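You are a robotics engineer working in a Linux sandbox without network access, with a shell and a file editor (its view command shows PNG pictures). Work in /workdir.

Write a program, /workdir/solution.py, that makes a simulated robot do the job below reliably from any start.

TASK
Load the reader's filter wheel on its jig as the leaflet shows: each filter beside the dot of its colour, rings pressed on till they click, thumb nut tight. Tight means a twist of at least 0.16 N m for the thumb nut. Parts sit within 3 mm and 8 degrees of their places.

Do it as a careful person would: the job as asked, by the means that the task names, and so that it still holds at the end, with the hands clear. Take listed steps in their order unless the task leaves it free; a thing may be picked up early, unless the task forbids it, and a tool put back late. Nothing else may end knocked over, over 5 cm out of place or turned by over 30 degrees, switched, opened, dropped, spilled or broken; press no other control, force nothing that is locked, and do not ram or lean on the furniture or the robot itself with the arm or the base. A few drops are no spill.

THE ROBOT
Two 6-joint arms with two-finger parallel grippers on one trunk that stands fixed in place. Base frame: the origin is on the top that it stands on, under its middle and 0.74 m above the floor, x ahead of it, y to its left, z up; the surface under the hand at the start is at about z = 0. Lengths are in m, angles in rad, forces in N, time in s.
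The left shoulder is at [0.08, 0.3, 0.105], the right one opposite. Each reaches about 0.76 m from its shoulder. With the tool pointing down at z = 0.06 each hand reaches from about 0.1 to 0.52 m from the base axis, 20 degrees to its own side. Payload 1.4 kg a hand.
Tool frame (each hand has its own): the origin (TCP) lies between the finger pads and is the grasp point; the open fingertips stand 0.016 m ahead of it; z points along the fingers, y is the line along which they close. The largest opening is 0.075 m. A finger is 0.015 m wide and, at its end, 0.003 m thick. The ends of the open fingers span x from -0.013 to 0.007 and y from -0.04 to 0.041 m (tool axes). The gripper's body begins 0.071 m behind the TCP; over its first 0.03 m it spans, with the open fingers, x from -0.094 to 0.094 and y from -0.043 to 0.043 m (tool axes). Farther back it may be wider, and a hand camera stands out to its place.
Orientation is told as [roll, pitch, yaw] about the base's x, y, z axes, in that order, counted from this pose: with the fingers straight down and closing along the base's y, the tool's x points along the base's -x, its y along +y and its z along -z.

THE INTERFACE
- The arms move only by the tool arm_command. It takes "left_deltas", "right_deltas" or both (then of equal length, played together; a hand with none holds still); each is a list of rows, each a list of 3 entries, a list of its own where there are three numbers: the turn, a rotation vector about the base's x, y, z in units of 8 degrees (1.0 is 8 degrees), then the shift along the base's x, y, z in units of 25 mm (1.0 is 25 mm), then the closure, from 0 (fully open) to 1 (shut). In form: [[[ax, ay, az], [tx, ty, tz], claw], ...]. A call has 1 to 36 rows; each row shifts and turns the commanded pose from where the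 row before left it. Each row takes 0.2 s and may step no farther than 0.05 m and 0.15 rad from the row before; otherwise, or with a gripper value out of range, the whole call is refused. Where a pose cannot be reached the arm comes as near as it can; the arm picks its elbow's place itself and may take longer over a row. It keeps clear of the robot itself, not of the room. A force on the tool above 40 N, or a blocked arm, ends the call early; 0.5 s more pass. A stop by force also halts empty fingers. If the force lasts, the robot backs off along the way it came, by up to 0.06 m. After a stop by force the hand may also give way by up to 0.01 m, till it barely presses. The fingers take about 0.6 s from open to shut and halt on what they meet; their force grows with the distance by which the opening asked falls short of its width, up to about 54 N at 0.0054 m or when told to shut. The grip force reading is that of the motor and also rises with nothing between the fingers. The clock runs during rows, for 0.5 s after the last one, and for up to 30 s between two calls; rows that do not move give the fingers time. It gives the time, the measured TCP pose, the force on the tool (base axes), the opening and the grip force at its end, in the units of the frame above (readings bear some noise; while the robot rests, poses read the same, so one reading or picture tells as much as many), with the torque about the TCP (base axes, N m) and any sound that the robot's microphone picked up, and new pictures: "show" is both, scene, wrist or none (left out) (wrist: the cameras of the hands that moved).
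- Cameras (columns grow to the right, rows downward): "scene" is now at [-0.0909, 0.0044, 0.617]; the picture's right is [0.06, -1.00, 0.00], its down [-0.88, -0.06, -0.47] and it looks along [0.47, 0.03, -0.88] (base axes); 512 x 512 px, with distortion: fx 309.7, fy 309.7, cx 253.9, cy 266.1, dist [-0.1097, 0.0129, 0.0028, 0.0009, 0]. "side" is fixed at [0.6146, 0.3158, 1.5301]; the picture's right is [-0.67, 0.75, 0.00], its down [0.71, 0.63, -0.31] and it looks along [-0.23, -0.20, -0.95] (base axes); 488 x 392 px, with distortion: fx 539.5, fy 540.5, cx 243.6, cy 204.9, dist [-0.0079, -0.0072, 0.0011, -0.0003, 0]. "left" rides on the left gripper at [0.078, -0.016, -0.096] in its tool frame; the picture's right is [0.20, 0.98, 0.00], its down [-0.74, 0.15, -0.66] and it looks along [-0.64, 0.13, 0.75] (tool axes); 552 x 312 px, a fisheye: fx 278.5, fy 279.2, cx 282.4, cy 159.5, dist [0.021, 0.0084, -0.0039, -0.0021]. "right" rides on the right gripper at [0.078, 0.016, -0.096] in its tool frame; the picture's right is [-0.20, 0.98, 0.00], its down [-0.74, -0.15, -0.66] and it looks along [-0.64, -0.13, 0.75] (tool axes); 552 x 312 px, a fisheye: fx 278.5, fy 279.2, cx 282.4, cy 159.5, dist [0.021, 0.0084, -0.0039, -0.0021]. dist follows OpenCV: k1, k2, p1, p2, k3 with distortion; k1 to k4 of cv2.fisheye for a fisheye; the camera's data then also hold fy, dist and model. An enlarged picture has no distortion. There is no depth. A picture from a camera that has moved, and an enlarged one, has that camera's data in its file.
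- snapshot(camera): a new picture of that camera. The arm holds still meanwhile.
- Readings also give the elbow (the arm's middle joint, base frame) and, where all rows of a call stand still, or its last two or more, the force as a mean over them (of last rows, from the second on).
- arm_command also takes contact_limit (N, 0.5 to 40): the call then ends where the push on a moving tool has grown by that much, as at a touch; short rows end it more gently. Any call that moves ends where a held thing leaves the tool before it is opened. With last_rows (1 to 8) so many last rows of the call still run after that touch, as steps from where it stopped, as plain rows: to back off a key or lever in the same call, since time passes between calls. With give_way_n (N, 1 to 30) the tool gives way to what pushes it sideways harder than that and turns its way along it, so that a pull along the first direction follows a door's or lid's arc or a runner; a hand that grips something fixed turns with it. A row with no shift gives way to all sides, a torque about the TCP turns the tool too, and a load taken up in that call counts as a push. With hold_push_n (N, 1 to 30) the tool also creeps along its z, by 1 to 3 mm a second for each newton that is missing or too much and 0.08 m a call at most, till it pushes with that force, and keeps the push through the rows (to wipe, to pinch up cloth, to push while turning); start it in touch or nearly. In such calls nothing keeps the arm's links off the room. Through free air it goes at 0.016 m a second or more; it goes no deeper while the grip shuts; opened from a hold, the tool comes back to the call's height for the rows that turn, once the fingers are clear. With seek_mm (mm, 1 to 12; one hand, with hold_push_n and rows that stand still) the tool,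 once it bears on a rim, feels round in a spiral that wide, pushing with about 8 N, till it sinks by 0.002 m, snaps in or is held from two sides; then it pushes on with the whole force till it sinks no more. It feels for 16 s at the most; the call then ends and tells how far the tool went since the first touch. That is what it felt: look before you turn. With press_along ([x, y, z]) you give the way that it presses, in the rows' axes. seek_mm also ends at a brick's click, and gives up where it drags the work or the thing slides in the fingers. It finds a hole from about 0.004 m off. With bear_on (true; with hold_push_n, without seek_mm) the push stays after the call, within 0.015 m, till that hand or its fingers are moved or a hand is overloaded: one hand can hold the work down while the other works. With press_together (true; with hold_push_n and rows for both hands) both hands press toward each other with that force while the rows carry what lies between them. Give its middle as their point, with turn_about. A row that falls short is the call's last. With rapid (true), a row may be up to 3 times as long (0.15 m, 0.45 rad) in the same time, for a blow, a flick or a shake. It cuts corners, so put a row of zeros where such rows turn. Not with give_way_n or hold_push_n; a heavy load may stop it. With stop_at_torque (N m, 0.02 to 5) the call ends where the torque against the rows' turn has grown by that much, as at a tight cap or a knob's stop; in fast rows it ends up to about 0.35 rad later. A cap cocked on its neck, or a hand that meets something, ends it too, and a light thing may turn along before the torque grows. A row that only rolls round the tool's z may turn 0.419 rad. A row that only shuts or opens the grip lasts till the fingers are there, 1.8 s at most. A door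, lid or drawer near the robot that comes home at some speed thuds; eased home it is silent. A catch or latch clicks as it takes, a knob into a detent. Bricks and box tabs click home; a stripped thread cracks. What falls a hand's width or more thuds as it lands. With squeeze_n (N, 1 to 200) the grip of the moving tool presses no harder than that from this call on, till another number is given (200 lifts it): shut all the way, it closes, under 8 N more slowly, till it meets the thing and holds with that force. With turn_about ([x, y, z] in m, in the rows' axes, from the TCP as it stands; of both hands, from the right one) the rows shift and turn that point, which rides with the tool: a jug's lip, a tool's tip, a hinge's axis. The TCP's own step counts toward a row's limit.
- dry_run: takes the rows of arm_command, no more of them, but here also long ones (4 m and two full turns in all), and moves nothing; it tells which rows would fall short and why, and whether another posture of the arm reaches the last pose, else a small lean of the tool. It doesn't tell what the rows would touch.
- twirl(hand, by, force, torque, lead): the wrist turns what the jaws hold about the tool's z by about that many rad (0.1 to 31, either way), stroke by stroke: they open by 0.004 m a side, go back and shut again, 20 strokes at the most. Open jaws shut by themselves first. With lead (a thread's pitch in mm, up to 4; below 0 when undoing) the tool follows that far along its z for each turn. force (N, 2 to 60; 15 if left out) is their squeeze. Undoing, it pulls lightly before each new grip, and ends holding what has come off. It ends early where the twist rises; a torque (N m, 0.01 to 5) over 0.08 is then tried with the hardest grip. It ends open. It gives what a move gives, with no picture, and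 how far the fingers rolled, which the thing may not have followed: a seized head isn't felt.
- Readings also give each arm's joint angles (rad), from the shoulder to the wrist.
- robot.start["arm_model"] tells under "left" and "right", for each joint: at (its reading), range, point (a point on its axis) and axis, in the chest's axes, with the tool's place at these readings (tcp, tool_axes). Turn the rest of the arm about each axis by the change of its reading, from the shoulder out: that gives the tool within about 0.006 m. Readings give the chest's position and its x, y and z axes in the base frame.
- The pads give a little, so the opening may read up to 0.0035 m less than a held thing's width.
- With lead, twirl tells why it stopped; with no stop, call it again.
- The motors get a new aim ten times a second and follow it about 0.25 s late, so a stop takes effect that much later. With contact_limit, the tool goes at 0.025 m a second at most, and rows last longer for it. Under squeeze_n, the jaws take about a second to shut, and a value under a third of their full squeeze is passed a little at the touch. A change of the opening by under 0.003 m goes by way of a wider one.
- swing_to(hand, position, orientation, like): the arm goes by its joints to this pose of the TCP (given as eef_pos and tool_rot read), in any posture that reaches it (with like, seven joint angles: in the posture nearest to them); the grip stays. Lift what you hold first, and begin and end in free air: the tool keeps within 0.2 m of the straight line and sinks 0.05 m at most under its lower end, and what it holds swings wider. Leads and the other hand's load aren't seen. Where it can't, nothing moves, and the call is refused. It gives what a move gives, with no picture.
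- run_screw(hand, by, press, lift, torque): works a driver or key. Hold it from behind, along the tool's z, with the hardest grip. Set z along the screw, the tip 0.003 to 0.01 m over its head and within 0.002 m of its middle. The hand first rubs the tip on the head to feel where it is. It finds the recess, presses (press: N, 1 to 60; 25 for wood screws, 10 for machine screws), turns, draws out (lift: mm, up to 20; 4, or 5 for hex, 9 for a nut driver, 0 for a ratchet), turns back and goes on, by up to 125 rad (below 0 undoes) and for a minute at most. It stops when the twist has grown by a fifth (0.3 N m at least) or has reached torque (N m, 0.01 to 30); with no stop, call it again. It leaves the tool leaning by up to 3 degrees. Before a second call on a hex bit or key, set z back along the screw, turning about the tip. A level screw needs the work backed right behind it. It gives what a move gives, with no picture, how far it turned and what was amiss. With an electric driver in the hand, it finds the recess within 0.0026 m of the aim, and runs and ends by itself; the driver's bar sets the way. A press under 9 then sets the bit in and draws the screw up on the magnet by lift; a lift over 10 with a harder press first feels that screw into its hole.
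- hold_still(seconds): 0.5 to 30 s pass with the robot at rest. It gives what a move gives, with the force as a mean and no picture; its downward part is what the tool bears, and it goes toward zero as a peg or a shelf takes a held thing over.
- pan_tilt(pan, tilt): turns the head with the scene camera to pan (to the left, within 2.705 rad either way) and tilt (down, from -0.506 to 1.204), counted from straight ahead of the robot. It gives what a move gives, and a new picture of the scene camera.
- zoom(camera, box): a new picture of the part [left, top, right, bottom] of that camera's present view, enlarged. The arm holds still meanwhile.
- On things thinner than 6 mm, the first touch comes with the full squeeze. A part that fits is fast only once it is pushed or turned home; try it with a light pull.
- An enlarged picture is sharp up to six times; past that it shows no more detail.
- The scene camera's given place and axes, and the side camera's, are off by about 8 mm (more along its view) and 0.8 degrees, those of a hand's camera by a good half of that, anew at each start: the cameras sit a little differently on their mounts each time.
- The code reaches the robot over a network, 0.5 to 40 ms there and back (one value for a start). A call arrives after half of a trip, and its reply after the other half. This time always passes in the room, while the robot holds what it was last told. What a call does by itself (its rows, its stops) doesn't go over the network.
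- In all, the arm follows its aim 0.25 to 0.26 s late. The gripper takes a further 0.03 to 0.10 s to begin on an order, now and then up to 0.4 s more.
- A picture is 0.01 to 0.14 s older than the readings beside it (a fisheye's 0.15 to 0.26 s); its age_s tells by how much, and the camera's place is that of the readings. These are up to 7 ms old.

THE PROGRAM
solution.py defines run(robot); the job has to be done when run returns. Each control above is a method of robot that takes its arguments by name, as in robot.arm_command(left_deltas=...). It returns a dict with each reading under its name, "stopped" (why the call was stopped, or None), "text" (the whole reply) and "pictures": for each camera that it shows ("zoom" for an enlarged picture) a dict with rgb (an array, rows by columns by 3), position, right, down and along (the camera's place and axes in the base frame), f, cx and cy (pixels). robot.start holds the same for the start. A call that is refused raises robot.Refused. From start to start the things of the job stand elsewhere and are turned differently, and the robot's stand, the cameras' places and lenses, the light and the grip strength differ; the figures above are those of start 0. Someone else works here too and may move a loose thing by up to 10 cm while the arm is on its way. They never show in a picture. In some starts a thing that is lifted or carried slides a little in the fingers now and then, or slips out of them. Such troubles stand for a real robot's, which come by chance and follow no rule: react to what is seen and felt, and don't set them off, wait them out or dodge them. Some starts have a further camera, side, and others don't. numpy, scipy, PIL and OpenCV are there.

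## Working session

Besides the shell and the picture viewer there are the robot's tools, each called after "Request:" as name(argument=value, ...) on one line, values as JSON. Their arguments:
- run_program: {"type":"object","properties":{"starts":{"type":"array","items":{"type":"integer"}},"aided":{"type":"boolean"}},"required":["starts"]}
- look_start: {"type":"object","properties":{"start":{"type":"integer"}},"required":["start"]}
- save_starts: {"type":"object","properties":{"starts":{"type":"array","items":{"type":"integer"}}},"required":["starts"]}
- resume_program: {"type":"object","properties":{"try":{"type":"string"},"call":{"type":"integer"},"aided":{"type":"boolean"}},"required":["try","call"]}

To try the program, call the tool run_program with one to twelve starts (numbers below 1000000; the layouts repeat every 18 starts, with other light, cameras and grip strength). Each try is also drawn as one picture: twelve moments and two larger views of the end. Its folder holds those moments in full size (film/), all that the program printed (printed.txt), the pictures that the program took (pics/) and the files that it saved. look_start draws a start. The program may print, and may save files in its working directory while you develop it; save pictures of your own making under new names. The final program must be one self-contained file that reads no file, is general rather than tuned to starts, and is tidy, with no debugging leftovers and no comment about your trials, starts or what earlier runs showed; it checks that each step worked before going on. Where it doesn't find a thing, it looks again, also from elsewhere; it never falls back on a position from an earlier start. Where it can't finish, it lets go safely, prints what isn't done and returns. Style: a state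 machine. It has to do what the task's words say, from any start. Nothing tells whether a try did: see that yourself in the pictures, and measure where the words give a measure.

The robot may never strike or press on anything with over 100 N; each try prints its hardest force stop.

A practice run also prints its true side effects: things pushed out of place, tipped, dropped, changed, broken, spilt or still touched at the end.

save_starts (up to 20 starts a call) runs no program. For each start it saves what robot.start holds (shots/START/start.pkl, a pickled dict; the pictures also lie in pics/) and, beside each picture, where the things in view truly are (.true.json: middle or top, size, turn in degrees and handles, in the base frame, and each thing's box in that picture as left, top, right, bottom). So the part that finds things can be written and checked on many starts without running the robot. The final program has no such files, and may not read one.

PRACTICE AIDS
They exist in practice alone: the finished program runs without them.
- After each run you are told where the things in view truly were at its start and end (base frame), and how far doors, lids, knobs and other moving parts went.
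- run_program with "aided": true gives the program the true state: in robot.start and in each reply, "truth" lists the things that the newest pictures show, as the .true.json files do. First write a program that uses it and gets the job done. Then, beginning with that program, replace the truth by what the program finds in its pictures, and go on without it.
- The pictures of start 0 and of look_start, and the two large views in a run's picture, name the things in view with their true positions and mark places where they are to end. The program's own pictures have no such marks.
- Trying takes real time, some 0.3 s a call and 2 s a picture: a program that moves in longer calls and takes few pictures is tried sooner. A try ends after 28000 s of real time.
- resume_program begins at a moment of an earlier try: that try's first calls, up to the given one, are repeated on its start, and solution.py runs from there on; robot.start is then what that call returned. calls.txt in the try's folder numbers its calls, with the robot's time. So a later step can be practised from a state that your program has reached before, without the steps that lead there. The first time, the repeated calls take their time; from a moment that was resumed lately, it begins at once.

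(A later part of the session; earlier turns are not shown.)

```bash
cd /workdir && cat src/e_arm.py src/f_bench.py
```

```text
# ---------------------------------------------------------------- the arms

class Chain:
    """An arm's kinematics, for many postures at once."""

    def __init__(self, model, chest):
        self.used = [index for index, (low, high) in enumerate(model["range"]) if high > low]
        self.rest = np.array(model["at"])[self.used]
        self.low, self.high = np.array(model["range"])[self.used].T
        self.points = np.array(model["point"])[self.used] + chest
        self.axes = np.array(model["axis"])[self.used]
        self.axes /= np.linalg.norm(self.axes, axis=1, keepdims=True)
        self.tool = pose(np.add(model["tcp"], chest), Rotation.from_matrix(np.transpose(model["tool_axes"])).as_matrix())
        self.foot = self.points[0] * (1, 1, 0)

    def forward(self, joints):
        """Tool poses (n x 4 x 4) and the tool's step (turn, shift) for each joint (n x 6 x 6)."""
        frames, axes, points = np.tile(np.eye(4), (len(joints), 1, 1)), [], []
        for axis, point, angle in zip(self.axes, self.points, (joints - self.rest).T[..., None, None]):
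            axes.append(frames[:, :3, :3] @ axis)
            points.append(frames[:, :3, :3] @ point + frames[:, :3, 3])
            link, cross = np.tile(np.eye(4), (len(joints), 1, 1)), skew(axis)
            link[:, :3, :3] += np.sin(angle) * cross + (1 - np.cos(angle)) * (cross @ cross)
            link[:, :3, 3] = point - link[:, :3, :3] @ point
            frames = frames @ link
        frames, axes, points = frames @ self.tool, np.stack(axes, 1), np.stack(points, 1)
        return frames, np.concatenate([axes, np.cross(axes, frames[:, None, :3, 3] - points)], 2).transpose(0, 2, 1)

    def azimuth(self, places):
        way = np.asarray(places) - self.foot
        return np.arctan2(way[..., 1], way[..., 0])

    def inverse(self, goals, margin, turn_weight=0.2):
        """Joint angles, margin within their range, that come nearest to the goals, and the misses in m."""
        joints = np.tile(self.rest, (len(goals), 1))
        joints[:, 0] = self.azimuth(goals[:, :3, 3]) * self.axes[0, 2]
        joints[:, 5] = wrap(np.arctan2(-goals[:, 0, 1], goals[:, 1, 1]) - self.azimuth(goals[:, :3, 3])) * self.axes[5, 2]
        low, high, weight = self.low + margin, self.high - margin, np.r_[[turn_weight] * 3, 1, 1, 1]
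        for _ in range(18):
            joints = np.clip(joints, low, high)
            frames, effect = self.forward(joints)
            turn = Rotation.from_matrix(goals[:, :3, :3] @ frames[:, :3, :3].transpose(0, 2, 1)).as_rotvec()
            miss, effect = np.c_[turn, goals[:, :3, 3] - frames[:, :3, 3]] * weight, effect * weight[:, None]
            step = self._descend(effect, miss)
            free = ~((joints <= low) & (step < 0) | (joints >= high) & (step > 0))
            step = self._descend(effect * free[:, None], miss)
            joints = joints + step * np.minimum(1, 0.5 / (np.abs(step).max(1, keepdims=True) + 1e-12))
        return np.clip(joints, low, high), np.linalg.norm(miss, axis=1)

    @staticmethod
    def _descend(effect, miss):
        across = effect.transpose(0, 2, 1)
        return np.linalg.solve(across @ effect + 1e-6 * np.eye(6), across @ miss[..., None])[..., 0]


class Arm:
    """One arm. Its poses are where the tool is believed to be, which is not where the motors read it."""

    # Joint offsets, the sag of the four joints that bear weight, and the lean and shift of the foot.
    MODEL_DOUBT = np.r_[[1.8 * DEG] * 6, [1.2 * DEG] * 4, [0.3 * DEG] * 2, [4 * MM] * 3]
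    LOCAL_DOUBT = spread(0.3, 0.8)
    CAMERA_PLACE = np.array([0.078, -0.016, -0.096])

    def __init__(self, robot, side, belief):
        self.robot, self.side, self.belief = robot, side, belief
        self.chain = Chain(robot.start["arm_model"][side], np.array(robot.start["chest position"]))
        self.block, self.local = belief.add(self.MODEL_DOUBT), belief.add(self.LOCAL_DOUBT)
        self.reading, self.closure = None, 0.0
        self.take(robot.start)
        self.lens = robot.start["pictures"][side]
        mount = pose(self.CAMERA_PLACE * (1, 1 if side == "left" else -1, 1),
                     self.reading[:3, :3].T @ camera_pose(self.lens)[:3, :3])
        self.camera = Body(belief, self, mount, spread(0.5, 4))

    def take(self, reply):
        """Takes over the readings of a reply."""
        reading = pose(reply[f"{self.side}_eef_pos"],
                       Rotation.from_euler("xyz", reply[f"{self.side}_tool_rot"]).as_matrix() @ TOOL_DOWN)
        if self.reading is not None:
            step = difference(reading, self.reading)
            way = norm(step[3:]) + 0.15 * norm(step[:3])
            if way > 0.2 * MM:
                self.belief.fade(self.local, 0.96 * np.exp(-way / 0.25), self.LOCAL_DOUBT)
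        self.reading, self.joints = reading, np.array(reply[f"{self.side}_joint angles"])[self.chain.used]
        self.opening, self.force = reply[f"{self.side}_opening"], np.array(reply[f"{self.side}_wrist_force"])
        self.basis = self._basis(self.joints[None])[0]
        return reply

    def _basis(self, joints):
        """How the model's errors move the tool in each posture: n x 6 x errors."""
        frames, effect = self.chain.forward(joints)
        lever = frames[:, :3, :3] @ (-0.044, 0, -0.13)
        load = -(effect[:, 5] + effect[:, 0] * lever[:, 1:2] - effect[:, 1] * lever[:, 0:1]) / 0.3
        foot = np.array([carried(frame[:3, 3] - self.chain.foot) for frame in frames])[:, :, [0, 1, 3, 4, 5]]
        return np.concatenate([effect, (effect * load[:, None])[:, :, 1:5], foot], axis=2)

    def pose(self):
        return nudged(self.reading, self.basis @ self.belief.mean[self.block] + self.belief.mean[self.local])

    def place(self):
        return self.pose()[:3, 3]

    def effect(self, point):
        out, lever = np.zeros((6, len(self.belief.mean))), carried(point - self.place())
        out[:, self.block], out[:, self.local] = lever @ self.basis, lever
        return out

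    def errors(self, joints):
        """The steps from what the motors read to where the tool is, in these postures."""
        return self._basis(joints) @ self.belief.mean[self.block] + self.belief.mean[self.local]

    def readings_for(self, goals, rounds=2):
        """What the motors have to read for the tool to be at the goals."""
        goals = readings = np.array(goals)
        for _ in range(rounds):
            error = self.errors(self.chain.inverse(readings, -0.2)[0])
            readings = goals.copy()
            readings[:, :3, :3] = Rotation.from_rotvec(-error[:, :3]).as_matrix() @ goals[:, :3, :3]
            readings[:, :3, 3] -= error[:, 3:]
        return readings

    def rows(self, readings, stride):
        """Rows that lead from the present reading through the readings, stride at most at a time."""
        rows, last = [], self.reading
        for reading in readings:
            step = difference(reading, last)
            count = int(max(norm(step[3:]) / stride, norm(step[:3]) / min(0.14, 6 * stride))) + 1
            rows += [self.row(step / count)] * count
            last = reading
        return rows

    def row(self, step=np.zeros(6)):
        return [(step[:3] / (8 * DEG)).tolist(), (step[3:] / 0.025).tolist(), self.closure]

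    def send(self, rows, **options):
        """Plays the rows; returns the last reply."""
        for first in range(0, len(rows), 36):
            reply = self.take(self.robot.arm_command(
                **{f"{self.side}_deltas": rows[first:first + 36]}, show="none", **options))
            if reply["stopped"] or fell_short(reply):
                break
        return reply

    def move(self, goal, stride=0.02, **options):
        """Moves the tool to the goal in a straight line."""
        return self.send(self.rows(self.readings_for([goal]), stride) + [self.row()], **options)

    def set_opening(self, opening, **options):
        self.closure = float(np.clip(1 - opening / 0.075, 0, 1))
        return self.send([self.row()] * 2, **options)


def fell_short(reply):
    return any("out of reach" in key for key in reply)


def camera_pose(picture):
    axes = np.transpose([picture["right"], picture["down"], picture["along"]])
    return pose(picture["position"], Rotation.from_matrix(axes).as_matrix())


def lens_pixel(lens, point):
    """Where a point, given in the camera's frame, shows in its plain picture."""
    flat, depth = point[:2], max(point[2], 1e-3)
    k = lens.get("dist", np.zeros(5))
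    if lens.get("model") == "fisheye":
        angle = np.arctan2(norm(flat), depth)
        flat = flat / (norm(flat) + 1e-9) * angle * np.polyval([*k[::-1], 1], angle ** 2)
    else:
        flat = flat / depth * np.polyval([k[1], k[0], 1], min(norm(flat / depth) ** 2, 2))
    return lens["f"] * flat + (lens["cx"], lens["cy"])
# ---------------------------------------------------------------- the bench: looking, and keeping clear

# How unsure a pose is at first, and how far it may change unnoticed, by where the thing is.
ON_TABLE = spread((0.1, 0.1, 20), (30, 30, 0.2))
PUSHED = spread((0.05, 0.05, 4), (6, 6, 0.1))
GRIPPED = spread((0.5, 1.5, 0.7), (1.0, 0.4, 0.7))
SLIPPED = spread((1, 4, 2), (2, 0.3, 2))
FIXED = spread(0.01, 0.01)
PICTURE_NOISE = np.diag(spread(0.12, 0.12) ** 2)


class Head:
    """The head with the scene camera."""

    side = "scene"

    def __init__(self, robot, belief):
        self.robot, self.lens = robot, robot.start["pictures"]["scene"]
        self.camera = Body(belief, self, np.eye(4), spread(0.7, (5, 5, 7)))
        self.belief = belief

    def pose(self):
        return camera_pose(self.lens)

    def effect(self, point):
        return np.zeros((6, len(self.belief.mean)))

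    def face(self, point):
        way = point - self.pose()[:3, 3]
        tilt = np.clip(np.arctan2(-way[2], norm(way[:2])), 0, 1.2)
        self.lens = self.robot.pan_tilt(pan=float(np.arctan2(way[1], way[0])), tilt=float(tilt))["pictures"]["scene"]

    def sees(self, point, share=0.75):
        middle = np.array(self.lens["rgb"].shape[1::-1]) / 2
        return (np.abs(lens_pixel(self.lens, apply(inv(self.pose()), point)) - middle) < share * middle).all()


class Bench:
    """All that is known of the table and what stands on it."""

    def __init__(self, robot):
        self.robot, self.belief = robot, Belief()
        self.head = Head(robot, self.belief)
        self.arms = [Arm(robot, side, self.belief) for side in ("left", "right")]
        self.things, self.jig = [], None

    def loose(self, kind, colour=""):
        return [thing for thing in self.things if thing.parent is None and thing.kind is kind and thing.colour == colour]

    def view(self, owner, point, radius):
        """An enlarged picture of what lies within radius of point, by the head's or a hand's camera."""
        lens, local = owner.lens, apply(inv(owner.camera.pose()), point)
        size = np.array(lens["rgb"].shape[1::-1])
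        half = np.clip(lens["f"] * np.arctan(radius / norm(local)), size[0] / 12, size[0] / 2.5)
        keep = np.minimum(half, size / 2)
        middle = np.clip(lens_pixel(lens, local), keep, size - keep)
        box = np.r_[np.maximum(middle - half, 0), np.minimum(middle + half, size)].astype(int)
        return View(self.robot.zoom(camera=owner.side, box=box.tolist())["pictures"]["zoom"], owner.camera)

    def look(self, arm, point, radius):
        """A view by the arm's camera, with the arm's fingers marked in it."""
        view = self.view(arm, point, radius)
        for corners in finger_pieces(arm.opening):
            view.cover(apply(arm.pose(), corners))
        return view

    def match(self, body, shape, view, slack):
        """Looks for a body's shape in a view; slack is how far it may have moved."""
        view.pose, guess, axes = view.camera.pose(), body.pose(), turned(body.base())
        effect = body.effect(guess[:3, 3]) - view.camera.effect(guess[:3, 3])
        doubt = effect @ self.belief.cov @ effect.T + axes @ np.diag(slack ** 2) @ axes.T + PICTURE_NOISE
        return Matcher(view, shape, guess, doubt, self.screen(view, body)).best()

    def screen(self, view, body):
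        """A test for which points the things other than body hide from the view."""
        eye, place = view.pose[:3, 3], body.place()
        others = [(thing.kind.shape, inv(thing.pose())) for thing in self.things
                  if thing is not body and norm(thing.place() - place) < 0.22]

        def hidden(points):
            out = np.zeros(len(points), bool)
            for shape, frame in others:
                out |= shape.hides(apply(frame, points), apply(frame, eye), 0.6 * MM)
            return out
        return hidden

    def learn(self, body, view, match, slack):
        """Takes a match into the belief. One that surprises is put down to the body's having moved."""
        origin = body.place()
        effect = body.effect(origin) - view.camera.effect(origin)
        miss, noise = difference(match.pose, body.pose()) + match.rest, match.noise + PICTURE_NOISE
        if self.belief.surprise(effect, miss, noise) > 20:
            self.belief.widen(body.block, slack)
        if self.belief.surprise(effect, miss, noise) > 20 and isinstance(view.camera.parent, Arm):
            self.belief.widen(view.camera.parent.local, 1.5 * Arm.LOCAL_DOUBT)
        self.belief.update(effect, miss, noise)

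    def sight(self, thing, view, slack):
        """Finds a known thing in a view and learns from it; tells whether it is there."""
        match = self.match(thing, thing.kind.shape, view, slack)
        if match is None or match.share < 0.45 or match.count < 30:
            return False
        if thing.parent is None and thing.kind is not JIG and colour_name(view, thing.kind, match.pose) != thing.colour:
            return False
        self.learn(thing, view, match, slack)
        return True

    def calibrate(self, arm):
        """Finds how the arm's camera sits by where it shows the fingers."""
        fingers = Body(self.belief, arm, np.eye(4), FIXED)
        view = self.view(arm, apply(arm.pose(), (0, 0, 0.004)), 0.058)
        match = self.match(fingers, fingers_shape(arm.opening), view, FIXED)
        if match is None or match.share < 0.6:
            return False
        self.learn(fingers, view, match, FIXED)
        return True

    def vacant(self, place, radius):
        """Whether something of that radius could stand at place, going by what is known."""
        if self.jig is not None:
            x, y, _ = apply(inv(self.jig.pose()), place)
            if (abs(x) < 0.075 + radius / 2 and abs(y) < 0.085 + radius / 2) or (x < -0.15 and abs(y) < 0.24):
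                return False
        return all(norm((thing.place() - place)[:2]) > thing.kind.radius + radius - 0.006
                   for thing in self.things if thing.parent is None and thing.kind is not JIG)

    def scan(self, view, middle, reach, kinds):
        """Adds the things of these kinds that a view shows on the table within reach of middle."""
        found = []
        for kind in kinds:
            doubt = np.diag(spread((0.5, 0.5, 2), (3, 3, 2)) ** 2)
            for spot in spots(view, kind, middle, reach):
                frame = upright([*spot, 0])
                if not self.vacant(frame[:3, 3], kind.radius) or colour_name(view, kind, frame) is None:
                    continue
                if kind.mark:
                    frame = upright([*spot, 0], direction(view, kind, spot))
                match = Matcher(view, kind.shape, frame, doubt).best()
                if match is not None and match.share > 0.62 and match.count > 30:
                    found.append((match, kind, colour_name(view, kind, match.pose)))
        for match, kind, colour in sorted(found, key=lambda entry: -entry[0].share):
            place = match.pose[:3, 3] * (1, 1, 0)
            if colour is not None and self.vacant(place, kind.radius):
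                self.things.append(Thing(self.belief, kind, colour, upright(place, yaw_of(match.pose)), ON_TABLE))
                self.learn(self.things[-1], view, match, FIXED)

    def clearance(self, points, ignored=None):
        """The least distance to the table and all on it for each set of points (sets x points x 3)."""
        def to_block(sideways, above):
            return np.where((sideways > 0) & (above > 0), np.hypot(sideways, above), np.maximum(sideways, above))

        def to_cylinder(place, radius, height):
            return to_block(np.hypot(points[..., 0] - place[0], points[..., 1] - place[1]) - radius,
                            points[..., 2] - place[2] - height)

        x, y, z = np.moveaxis(apply(inv(self.jig.pose()), points), -1, 0)
        plate = to_block(np.maximum(np.abs(x) - 0.08, np.abs(y) - 0.09), z - 0.008)
        leaflet = np.maximum.reduce([0.87 * (x + 0.135 + 0.55 * z), np.abs(y) - 0.22, z - 0.27])
        gaps = [z, plate, leaflet, to_cylinder(np.zeros(3), 0.06, 0.7)]
        gaps += [to_cylinder(arm.chain.foot, 0.055, 0.12) for arm in self.arms]
        low, high = points.min(axis=(0, 1)) - 0.1, points.max(axis=(0, 1)) + 0.1
        gaps += [to_cylinder(thing.place(), *cylinder) for thing in self.things for cylinder in thing.kind.bulk
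                 if thing is not ignored and (low < thing.place()).all() and (thing.place() < high).all()]
        return np.min([gap.min(axis=-1) for gap in gaps], axis=0)
```

```bash
cd /workdir && cat src/g_plan.py hooks.py ex.py replay.py build.py raw.py mont.py solution.py
```

```text
# ---------------------------------------------------------------- choosing grips and ways

YAWS = np.arange(-180, 180, 10) * DEG
TILTS = np.arange(-8, 29, 4) * DEG
APPROACH = 0.028                # the hand comes straight down on a part from this height
OPEN_PLAY, RELEASE_PLAY = 0.013, 0.006


def grip_pose(kind, place, yaw, tilt):
    """Where the tool holds an upright part that stands at place."""
    rotation = tool_rotation(yaw, tilt)
    position = place - rotation @ (-0.001, 0, 0.012)
    lowest = min((rotation @ (x, 0, 0.016))[2] for x in (-0.007, 0.005))
    position[2] = place[2] + kind.height - kind.bite - lowest
    return pose(position, rotation)


def hand_yaw(frame):
    return np.arctan2(-frame[..., 0, 1], frame[..., 1, 1])


def spread_over(frames, points):
    return np.einsum("nij,kj->nki", frames[:, :3, :3], points) + frames[:, None, :3, 3]


@dataclass
class Plan:
    cost: float
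    arm: Arm
    tilt: float
    pick_yaw: float
    put_yaw: float


class Planner:
    def __init__(self, bench):
        self.bench = bench

    def costs(self, arm, frames, lift, opening, thing):
        """How awkward each tool pose is, with the way straight up from it; infinite if it won't do."""
        above = frames.copy()
        above[:, 2, 3] += lift
        cost = np.full(len(frames), np.inf)
        if norm(frames[0, :3, 3] - arm.chain.foot) > 0.66:
            return cost
        readings = arm.readings_for(np.concatenate([frames, above]), 1)
        joints, miss = arm.chain.inverse(readings, 0.03)
        room = np.minimum(joints - arm.chain.low, arm.chain.high - joints).min(axis=1).reshape(2, -1).min(axis=0)
        good = (miss.reshape(2, -1) < 0.3 * MM).all(axis=0)
        if good.any():
            points = spread_over(frames[good], hand_points(opening))
            high = points[..., 2].mean(axis=0) > points[..., 2].min() + 0.008
            tips = self.bench.clearance(points[:, ~high], thing) if not high.all() else np.full(good.sum(), 1.0)
            rest = self.bench.clearance(points[:, high], thing)
            twist = np.abs(wrap(hand_yaw(frames[good]) - arm.chain.azimuth(frames[good, :3, 3])))
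            cost[good] = (np.where((tips > 0.4 * MM) & (rest > 2.5 * MM), 0, np.inf) + 0.25 * twist
                          + 3 * MM / np.clip(rest, MM, 12 * MM) + 5 * np.maximum(0.13 - room[good], 0))
        return cost

    def grips(self, arm, thing, place, lift, play):
        """The cost of holding the thing at place, by yaw and tilt."""
        frames = np.array([grip_pose(thing.kind, place, yaw, tilt) for yaw in YAWS for tilt in TILTS])
        return self.costs(arm, frames, lift, thing.kind.width + play, thing).reshape(len(YAWS), len(TILTS))

    @staticmethod
    def pair(arm, picks, puts, turn):
        """The best plan from the two tables of costs; turn is by how much the part has to turn, if it matters."""
        total = picks[:, None] + puts[None] + 2.0 * np.abs(TILTS)
        if turn is not None:
            total[np.abs(wrap(YAWS - YAWS[:, None] - turn)) > 5.01 * DEG] = np.inf
        pick, put, tilt = np.unravel_index(total.argmin(), total.shape)
        return Plan(total.min(), arm, TILTS[tilt], YAWS[pick], YAWS[put])

    def direct(self, thing, goal, lift):
        """The best plan to take the thing to the goal pose with one grip."""
        turn = wrap(yaw_of(goal) - yaw_of(thing.pose())) if thing.kind.mark else None
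        plans = [self.pair(arm, self.grips(arm, thing, thing.place(), APPROACH, OPEN_PLAY),
                           self.grips(arm, thing, goal[:3, 3], lift, RELEASE_PLAY), turn) for arm in self.bench.arms]
        return min(plans, key=lambda plan: plan.cost)

    def way(self, arm, goal, load=None):
        """Readings along a clear way through the air to the goal, or as near to it as the joints allow."""
        points = hand_points(max(arm.opening, 0.03))
        if load is not None:
            points = np.vstack([points, ring_of_points(load.local(), load.kind.radius, 0)])
        here, best = arm.pose(), None
        for rise in (0, 0.025, 0.05, 0.08, 0.12, 0.17):
            top = min(here[2, 3], goal[2, 3]) + rise
            stops = [raised(frame, max(top - frame[2, 3], 0)) for frame in (here, goal)] + [goal]
            joints = np.vstack([arm.joints, arm.chain.inverse(arm.readings_for(stops), 0.04, 0.02)[0]])
            joints = np.vstack([np.linspace(one, two, int(np.abs(two - one).max() / 0.07) + 2)[1:]
                                for one, two in zip(joints, joints[1:])])
            readings = arm.chain.forward(joints)[0]
            frames = np.array([nudged(reading, error) for reading, error in zip(readings, arm.errors(joints))])
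            gaps = self.bench.clearance(spread_over(np.concatenate([here[None], frames]), points), load)
            off_ends = np.minimum(*(np.linalg.norm((frames[:, :3, 3] - end[:3, 3])[:, :2], axis=1) for end in (here, goal)))
            wanted = np.minimum(min(gaps[0], gaps[-1]) - MM + 0.25 * off_ends, 0.03)
            spare = (gaps[1:] - wanted).min()
            if best is None or spare > best[0]:
                best = spare, readings
            if spare >= 0:
                break
        return best[1]
"""development only: logging, overlays, replay"""
import pickle, numpy as np, cv2, os, time
import lib
from lib import *
np.set_printoptions(suppress=True,linewidth=220,precision=2)
LOG=open('log.txt','a') if os.path.basename(os.getcwd())!='workdir' else None
def log(*a):
    print(*a,file=LOG,flush=True)
class Rec:
    def __init__(s,robot):
        s.r=robot; s.start=robot.start; s.Refused=robot.Refused; s.n=0; s.f=open('calls.pkl','wb'); s.dump('start',{},robot.start)
    def dump(s,n,k,r):
        r=dict(r); r['pictures']={c:{**p,'rgb':cv2.imencode('.png',p['rgb'],[cv2.IMWRITE_PNG_COMPRESSION,1])[1]} for c,p in r.get('pictures',{}).items()}
        pickle.dump((n,k,r),s.f); s.f.flush()
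    def __getattr__(s,n):
        if n.startswith('__'): raise AttributeError(n)
        f=getattr(s.r,n)
        def g(**k):
            r=f(**k); s.n+=1; s.dump(n,k,r); Rec.count=s.n
            return r
        return g
    def __reduce__(s): return (int,())
Rec.count=0
def calls(run):
    out=[]; f=open(run+'/calls.pkl','rb')
    while True:
        try: n,k,r=pickle.load(f)
        except EOFError: return out
        out.append((n,k,r))
def decode(r):
    r=dict(r); r['pictures']={c:{**p,'rgb':cv2.imdecode(p['rgb'],1)} for c,p in r['pictures'].items()}; return r
class Done(Exception): pass
class Replay:
    class Refused(Exception): pass
    def __init__(s,run): s.c=calls(run); s.start=decode(s.c[0][2]); s.n=0
    def __getattr__(s,n):
        if n.startswith('__'): raise AttributeError(n)
        def g(**k):
            s.n+=1; Rec.count=s.n
            if s.n>=len(s.c) or s.c[s.n][0]!=n: raise Done(f'call {s.n} {n}')
            return decode(s.c[s.n][2])
        return g
    def __reduce__(s): return (int,())
OUT='ov'; DRAW=True; _last=[None,None,None]
def overlay(view,m,frame,tag):
    if not DRAW: return
    os.makedirs(OUT,exist_ok=True)
    if _last[0] is not view: _last[:]=view,np.clip(view.image[:,:,::-1]*1.25,0,255).astype(np.uint8).copy(),0
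    im=_last[1]; px,n,_=m.outline(frame)
    if len(px):
        o,c=view.edges_across(px,n,2)
        for (u,v),g in zip(px,(abs(o)<1)&(c>2.5)): cv2.circle(im,(int(u*16),int(v*16)),14,(0,255,0) if g else (0,0,255),-1,cv2.LINE_AA,4)
    _last[2]+=1; cv2.putText(im,tag,(4,16*_last[2]),0,.5,(0,255,255),1,cv2.LINE_AA)
    cv2.imwrite(f'{OUT}/{Rec.count:04d}.jpg',im,[cv2.IMWRITE_JPEG_QUALITY,92])
NAMES={id(k.shape):k.name for k in (JIG,WHEEL,FILTER,RING,COVER,NUT)}
_best=Matcher.best
def best(s):
    m=_best(s); nm=NAMES.get(id(s.shape),'fingers')
    if m is None: log(f'  [{Rec.count}] match {nm} none'); return m
    d=difference(m.pose,s.guess)
    log(f'  [{Rec.count}] match {nm} share {m.share:.2f} n {m.count} at',m.pose[:3,3]*1e3,'d',d[:3]/DEG,d[3:]*1e3,'rest',m.rest[3:]*1e3)
    overlay(s.view,s,m.pose,f'{Rec.count} {nm} {m.share:.2f}')
    return m
Matcher.best=best
KINDS={k.name:k for k in (JIG,WHEEL,FILTER,RING,COVER,NUT)}
def save(obj,path):
    class P(pickle.Pickler):
        def persistent_id(s,o):
            if isinstance(o,Kind): return o.name
            if isinstance(o,(Rec,Replay)): return 'robot'
            if isinstance(o,np.ndarray) and o.dtype==np.uint8 and o.ndim==3: return 'img%d,%d'%o.shape[:2]
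    P(open(path,'wb')).dump(obj)
def restore(path,robot):
    class U(pickle.Unpickler):
        def persistent_load(s,i):
            if i.startswith('img'): return np.zeros((*map(int,i[3:].split(',')),3),np.uint8)
            return robot if i=='robot' else KINDS[i]
    return U(open(path,'rb')).load()
_send=Arm.send
def send(s,rows,**k):
    r=_send(s,rows,**k)
    extra={a:b for a,b in r.items() if 'joints allow' not in a and not a.startswith(('left_','right_')) and a not in ('time_s','text','pictures','stopped','chest position','chest axes','head pan, tilt','truth')}
    log(f'[{Rec.count}] t={r["time_s"]} {s.side} rows {len(rows)}',k,'at',s.place()*1e3,'yaw %.0f lean %.1f'%(hand_yaw(s.pose())/DEG,180-lean_of(s.pose())/DEG),'open %.1f'%(s.opening*1e3),'F',s.force,'M',r[s.side+'_ft_torque'],r['stopped'] or '',extra or '')
    return r
Arm.send=send
from hooks import *
def travel(b,arm,goal,load=None):
    return arm.send(arm.rows(Planner(b).way(arm,goal,load),.035)+[arm.row()])
def park(b,a):
    az=(80 if a.side=='left' else -80)*DEG
    goal=pose(a.chain.foot+.24*heading(az)+UP*.2,tool_rotation(az,0))
    mid=pose(a.chain.foot+.3*heading(az*0)+UP*.2,tool_rotation(0,10*DEG))
    up=a.chain.inverse(np.array([raised(a.reading,.07),mid,goal]),.05,.03)[0]
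    path=np.vstack([np.linspace(a.joints,up[0],3),np.linspace(up[0],up[1],12),np.linspace(up[1],up[2],14)])
    a.send(a.rows(a.chain.forward(path)[0][1:],.04))
def survey(robot):
    b=Bench(robot)
    for a in b.arms:
        log('calib',b.calibrate(a)); park(b,a)
    h=b.head; C=h.pose(); mid=C[:3,3]-C[:3,2]*C[2,3]/C[2,2]
    v=b.view(h,mid+[.1,0,0],.45); b.scan(v,mid+[.1,0,0],.45,[JIG])
    b.jig=b.loose(JIG)[0]; b.sight(b.jig,b.view(h,b.jig.place(),.13),PUSHED)
    c=b.jig.place()
    for dy in (0,-.25,.25):
        for dx in (-.18,.06):
            p=c+[dx,dy,0]
            if not h.sees(p): h.face(p)
            b.scan(b.view(h,p,.2),p,.2,[WHEEL,COVER,FILTER,RING,NUT])
    for t in b.things: log('FOUND',t.name,t.place()*1e3,round(yaw_of(t.pose())/DEG,1))
    return b
def pick(b,t,plan):
    a=plan.arm; k=t.kind; log('PICK',t.name,a.side,np.array([plan.cost,plan.tilt/DEG,plan.pick_yaw/DEG,plan.put_yaw/DEG]))
    G=lambda:grip_pose(k,t.place(),plan.pick_yaw,plan.tilt)
    a.closure=1-(k.width+OPEN_PLAY)/.075
    if a.place()[2]>.16 and abs(a.chain.azimuth(a.place()))>1.2: travel(b,a,pose(a.chain.foot+[.3,0,.2],tool_rotation(0,10*DEG)))
    travel(b,a,raised(G(),.07)); assert b.sight(t,b.look(a,t.place()+UP*.01,k.radius+.04),PUSHED)
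    travel(b,a,raised(G(),APPROACH)); assert b.sight(t,b.look(a,t.place()+UP*.01,k.radius+.015),PUSHED)
    a.move(G(),.008); 
    e=difference(G(),a.pose()); log('grip err',e[:3]/DEG,e[3:]*1e3)
    a.set_opening(0)
    loc=inv(a.pose())@t.pose(); log('held',loc[:3,3]*1e3)
    loc[1,3]-=apply(loc,UP*(k.height-k.bite/2))[1]
    t.attach(a,loc,GRIPPED)
    a.move(raised(a.pose(),APPROACH),.008)
    assert b.sight(t,b.look(a,t.place()+UP*.01,k.radius+.01),SLIPPED)
    log('held',t.local()[:3,3]*1e3,'lean',lean_of(t.pose())/DEG)
def goal_for(t,frame,yaw):
    H=frame@inv(t.local())
    if t.kind.mark: return H
    return frame@upright([0,0,0],yaw-hand_yaw(H))@inv(t.local())
import sys,os,importlib.util
import hooks
from hooks import *
def replay(run,sol=None,quiet=True,draw=False):
    hooks.DRAW=draw; hooks.OUT='/workdir/tmp/ov'; hooks.LOG=open('/workdir/tmp/replay.txt','a' if quiet=='a' else 'w') if quiet else None
    R=Replay(run)
    src=open(sol or run+'/solution.py').read().replace('robot=Rec(robot)','pass').replace("save(b,","(b,").replace('robot.n=Rec.count=','_=')
    g={}; exec(src,g)
    try: g['run'](R)
    except Done as e: print('replay ended',e)
def collect(runs):
    out=[]; old=Matcher.best
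    def best(s):
        m=old(s)
        if m is not None and id(s.shape) in NAMES and m.share>.35:
            v=s.view; out.append(dict(kind=NAMES[id(s.shape)],img=v.image.astype(np.float16),cov=v.covered,f=v.f,c=v.centre,rel=inv(v.pose)@m.pose,n=Rec.count,run=run,share=m.share,hand=isinstance(v.camera.parent,Arm)))
        return m
    Matcher.best=best
    for run in runs: replay(run)
    Matcher.best=old
    return out
import sys,glob
parts=[open(f).read().strip('\n') for f in sorted(glob.glob('/workdir/src/*.py'))]
src='\n\n\n'.join(parts)+'\n'
open('/workdir/lib.py','w').write(src)
if len(sys.argv)>1 and sys.argv[1]=='final': open('/workdir/solution.py','w').write(src)
import sys; from hooks import *; from mont import mont
def raw(run,ns,first=0,gam=0.7):
    C=calls(run); out=[]
    for n in ns:
        p=decode(C[n-first][2])['pictures']; im=list(p.values())[0]['rgb']
        out.append((255*(im[:,:,::-1]/255.)**gam).astype(np.uint8))
    return out
if __name__=='__main__':
    ns=list(map(int,sys.argv[5:])); mont(raw(sys.argv[1],ns,int(sys.argv[2])),int(sys.argv[3]),'tmp/a.png',float(sys.argv[4]),ns)
import sys, cv2, numpy as np
def mont(ims, cols, out, scale=1.0, labels=None):
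    ims=[cv2.imread(i) if isinstance(i,str) else i for i in ims]
    h=max(i.shape[0] for i in ims); w=max(i.shape[1] for i in ims)
    rows=(len(ims)+cols-1)//cols
    M=np.zeros((rows*h,cols*w,3),np.uint8)
    for k,i in enumerate(ims):
        y,x=(k//cols)*h,(k%cols)*w
        M[y:y+i.shape[0],x:x+i.shape[1]]=i
        if labels: cv2.putText(M,str(labels[k]),(x+4,y+16),0,0.55,(0,255,255),1,cv2.LINE_AA)
    if scale!=1: M=cv2.resize(M,None,fx=scale,fy=scale,interpolation=cv2.INTER_AREA if scale<1 else cv2.INTER_CUBIC)
    cv2.imwrite(out,M)
if __name__=='__main__':
    import os
    mont(sys.argv[4:],int(sys.argv[2]),sys.argv[1],float(sys.argv[3]),[os.path.basename(a)[:-4] for a in sys.argv[4:]])
import sys
sys.path.insert(0,'/workdir')
from ex import *
def run(robot):
    robot=Rec(robot); robot.n=Rec.count=43; b=restore('/workdir/runs/009_start0/ck43.pkl',robot)
    w=[t for t in b.things if t.kind is WHEEL][0]; a=b.arms[0]; seat=pose([0,0,.0143])
    a.set_opening(.04); w.attach(b.jig,seat,spread((.1,.1,1.5),(.3,.3,.2)))
    a.move(raised(a.pose(),.04))
    def geo(a,things,c,hs,yaws,tilts):
        for h,y,ti in zip(hs,yaws,tilts):
            travel(b,a,pose(c+UP*h,tool_rotation(a.chain.azimuth(c)+y*DEG,ti*DEG)))
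            for t,off,r,sl in things:
                v=b.look(a,t.place()+off,r); b.sight(t,v,sl)
    a.set_opening(.075)
    p0=apply(w.pose(),POCKET_RADIUS*heading(POCKET_ANGLES[5]))-w.place()
    geo(a,[(w,UP*.01,.09,FIXED),(b.jig,UP*.01,.12,FIXED),(w,p0+UP*.008,.022,FIXED),(b.jig,UP*.052,.02,FIXED)],w.place(),(.08,.08,.085,.11),(0,60,-60,0),(10,10,25,25))
    n=b.loose(NUT)[0]; geo(a,[(n,UP*.015,.022,PUSHED)],n.place(),(.07,.04,.05,.04),(0,0,-60,0),(10,5,-5,25))
    n=b.loose(COVER)[0]; geo(a,[(n,UP*.005,.09,PUSHED),(n,UP*.012,.022,PUSHED)],n.place(),(.07,.04,.04),(0,60,0),(10,-5,25))
    park(b,a)
    a=b.arms[1]; travel(b,a,pose(a.chain.foot+[.3,0,.2],tool_rotation(0,10*DEG)))
    for n in (b.loose(FILTER,'yellow')[0],b.loose(FILTER,'purple')[0],min(b.loose(RING),key=lambda t:t.place()[1])):
        geo(a,[(n,UP*.01,.025,PUSHED)],n.place(),(.08,.04,.04,.045),(0,0,60,0),(10,0,-15,25))
    save(b,f'ck{Rec.count}.pkl')
```

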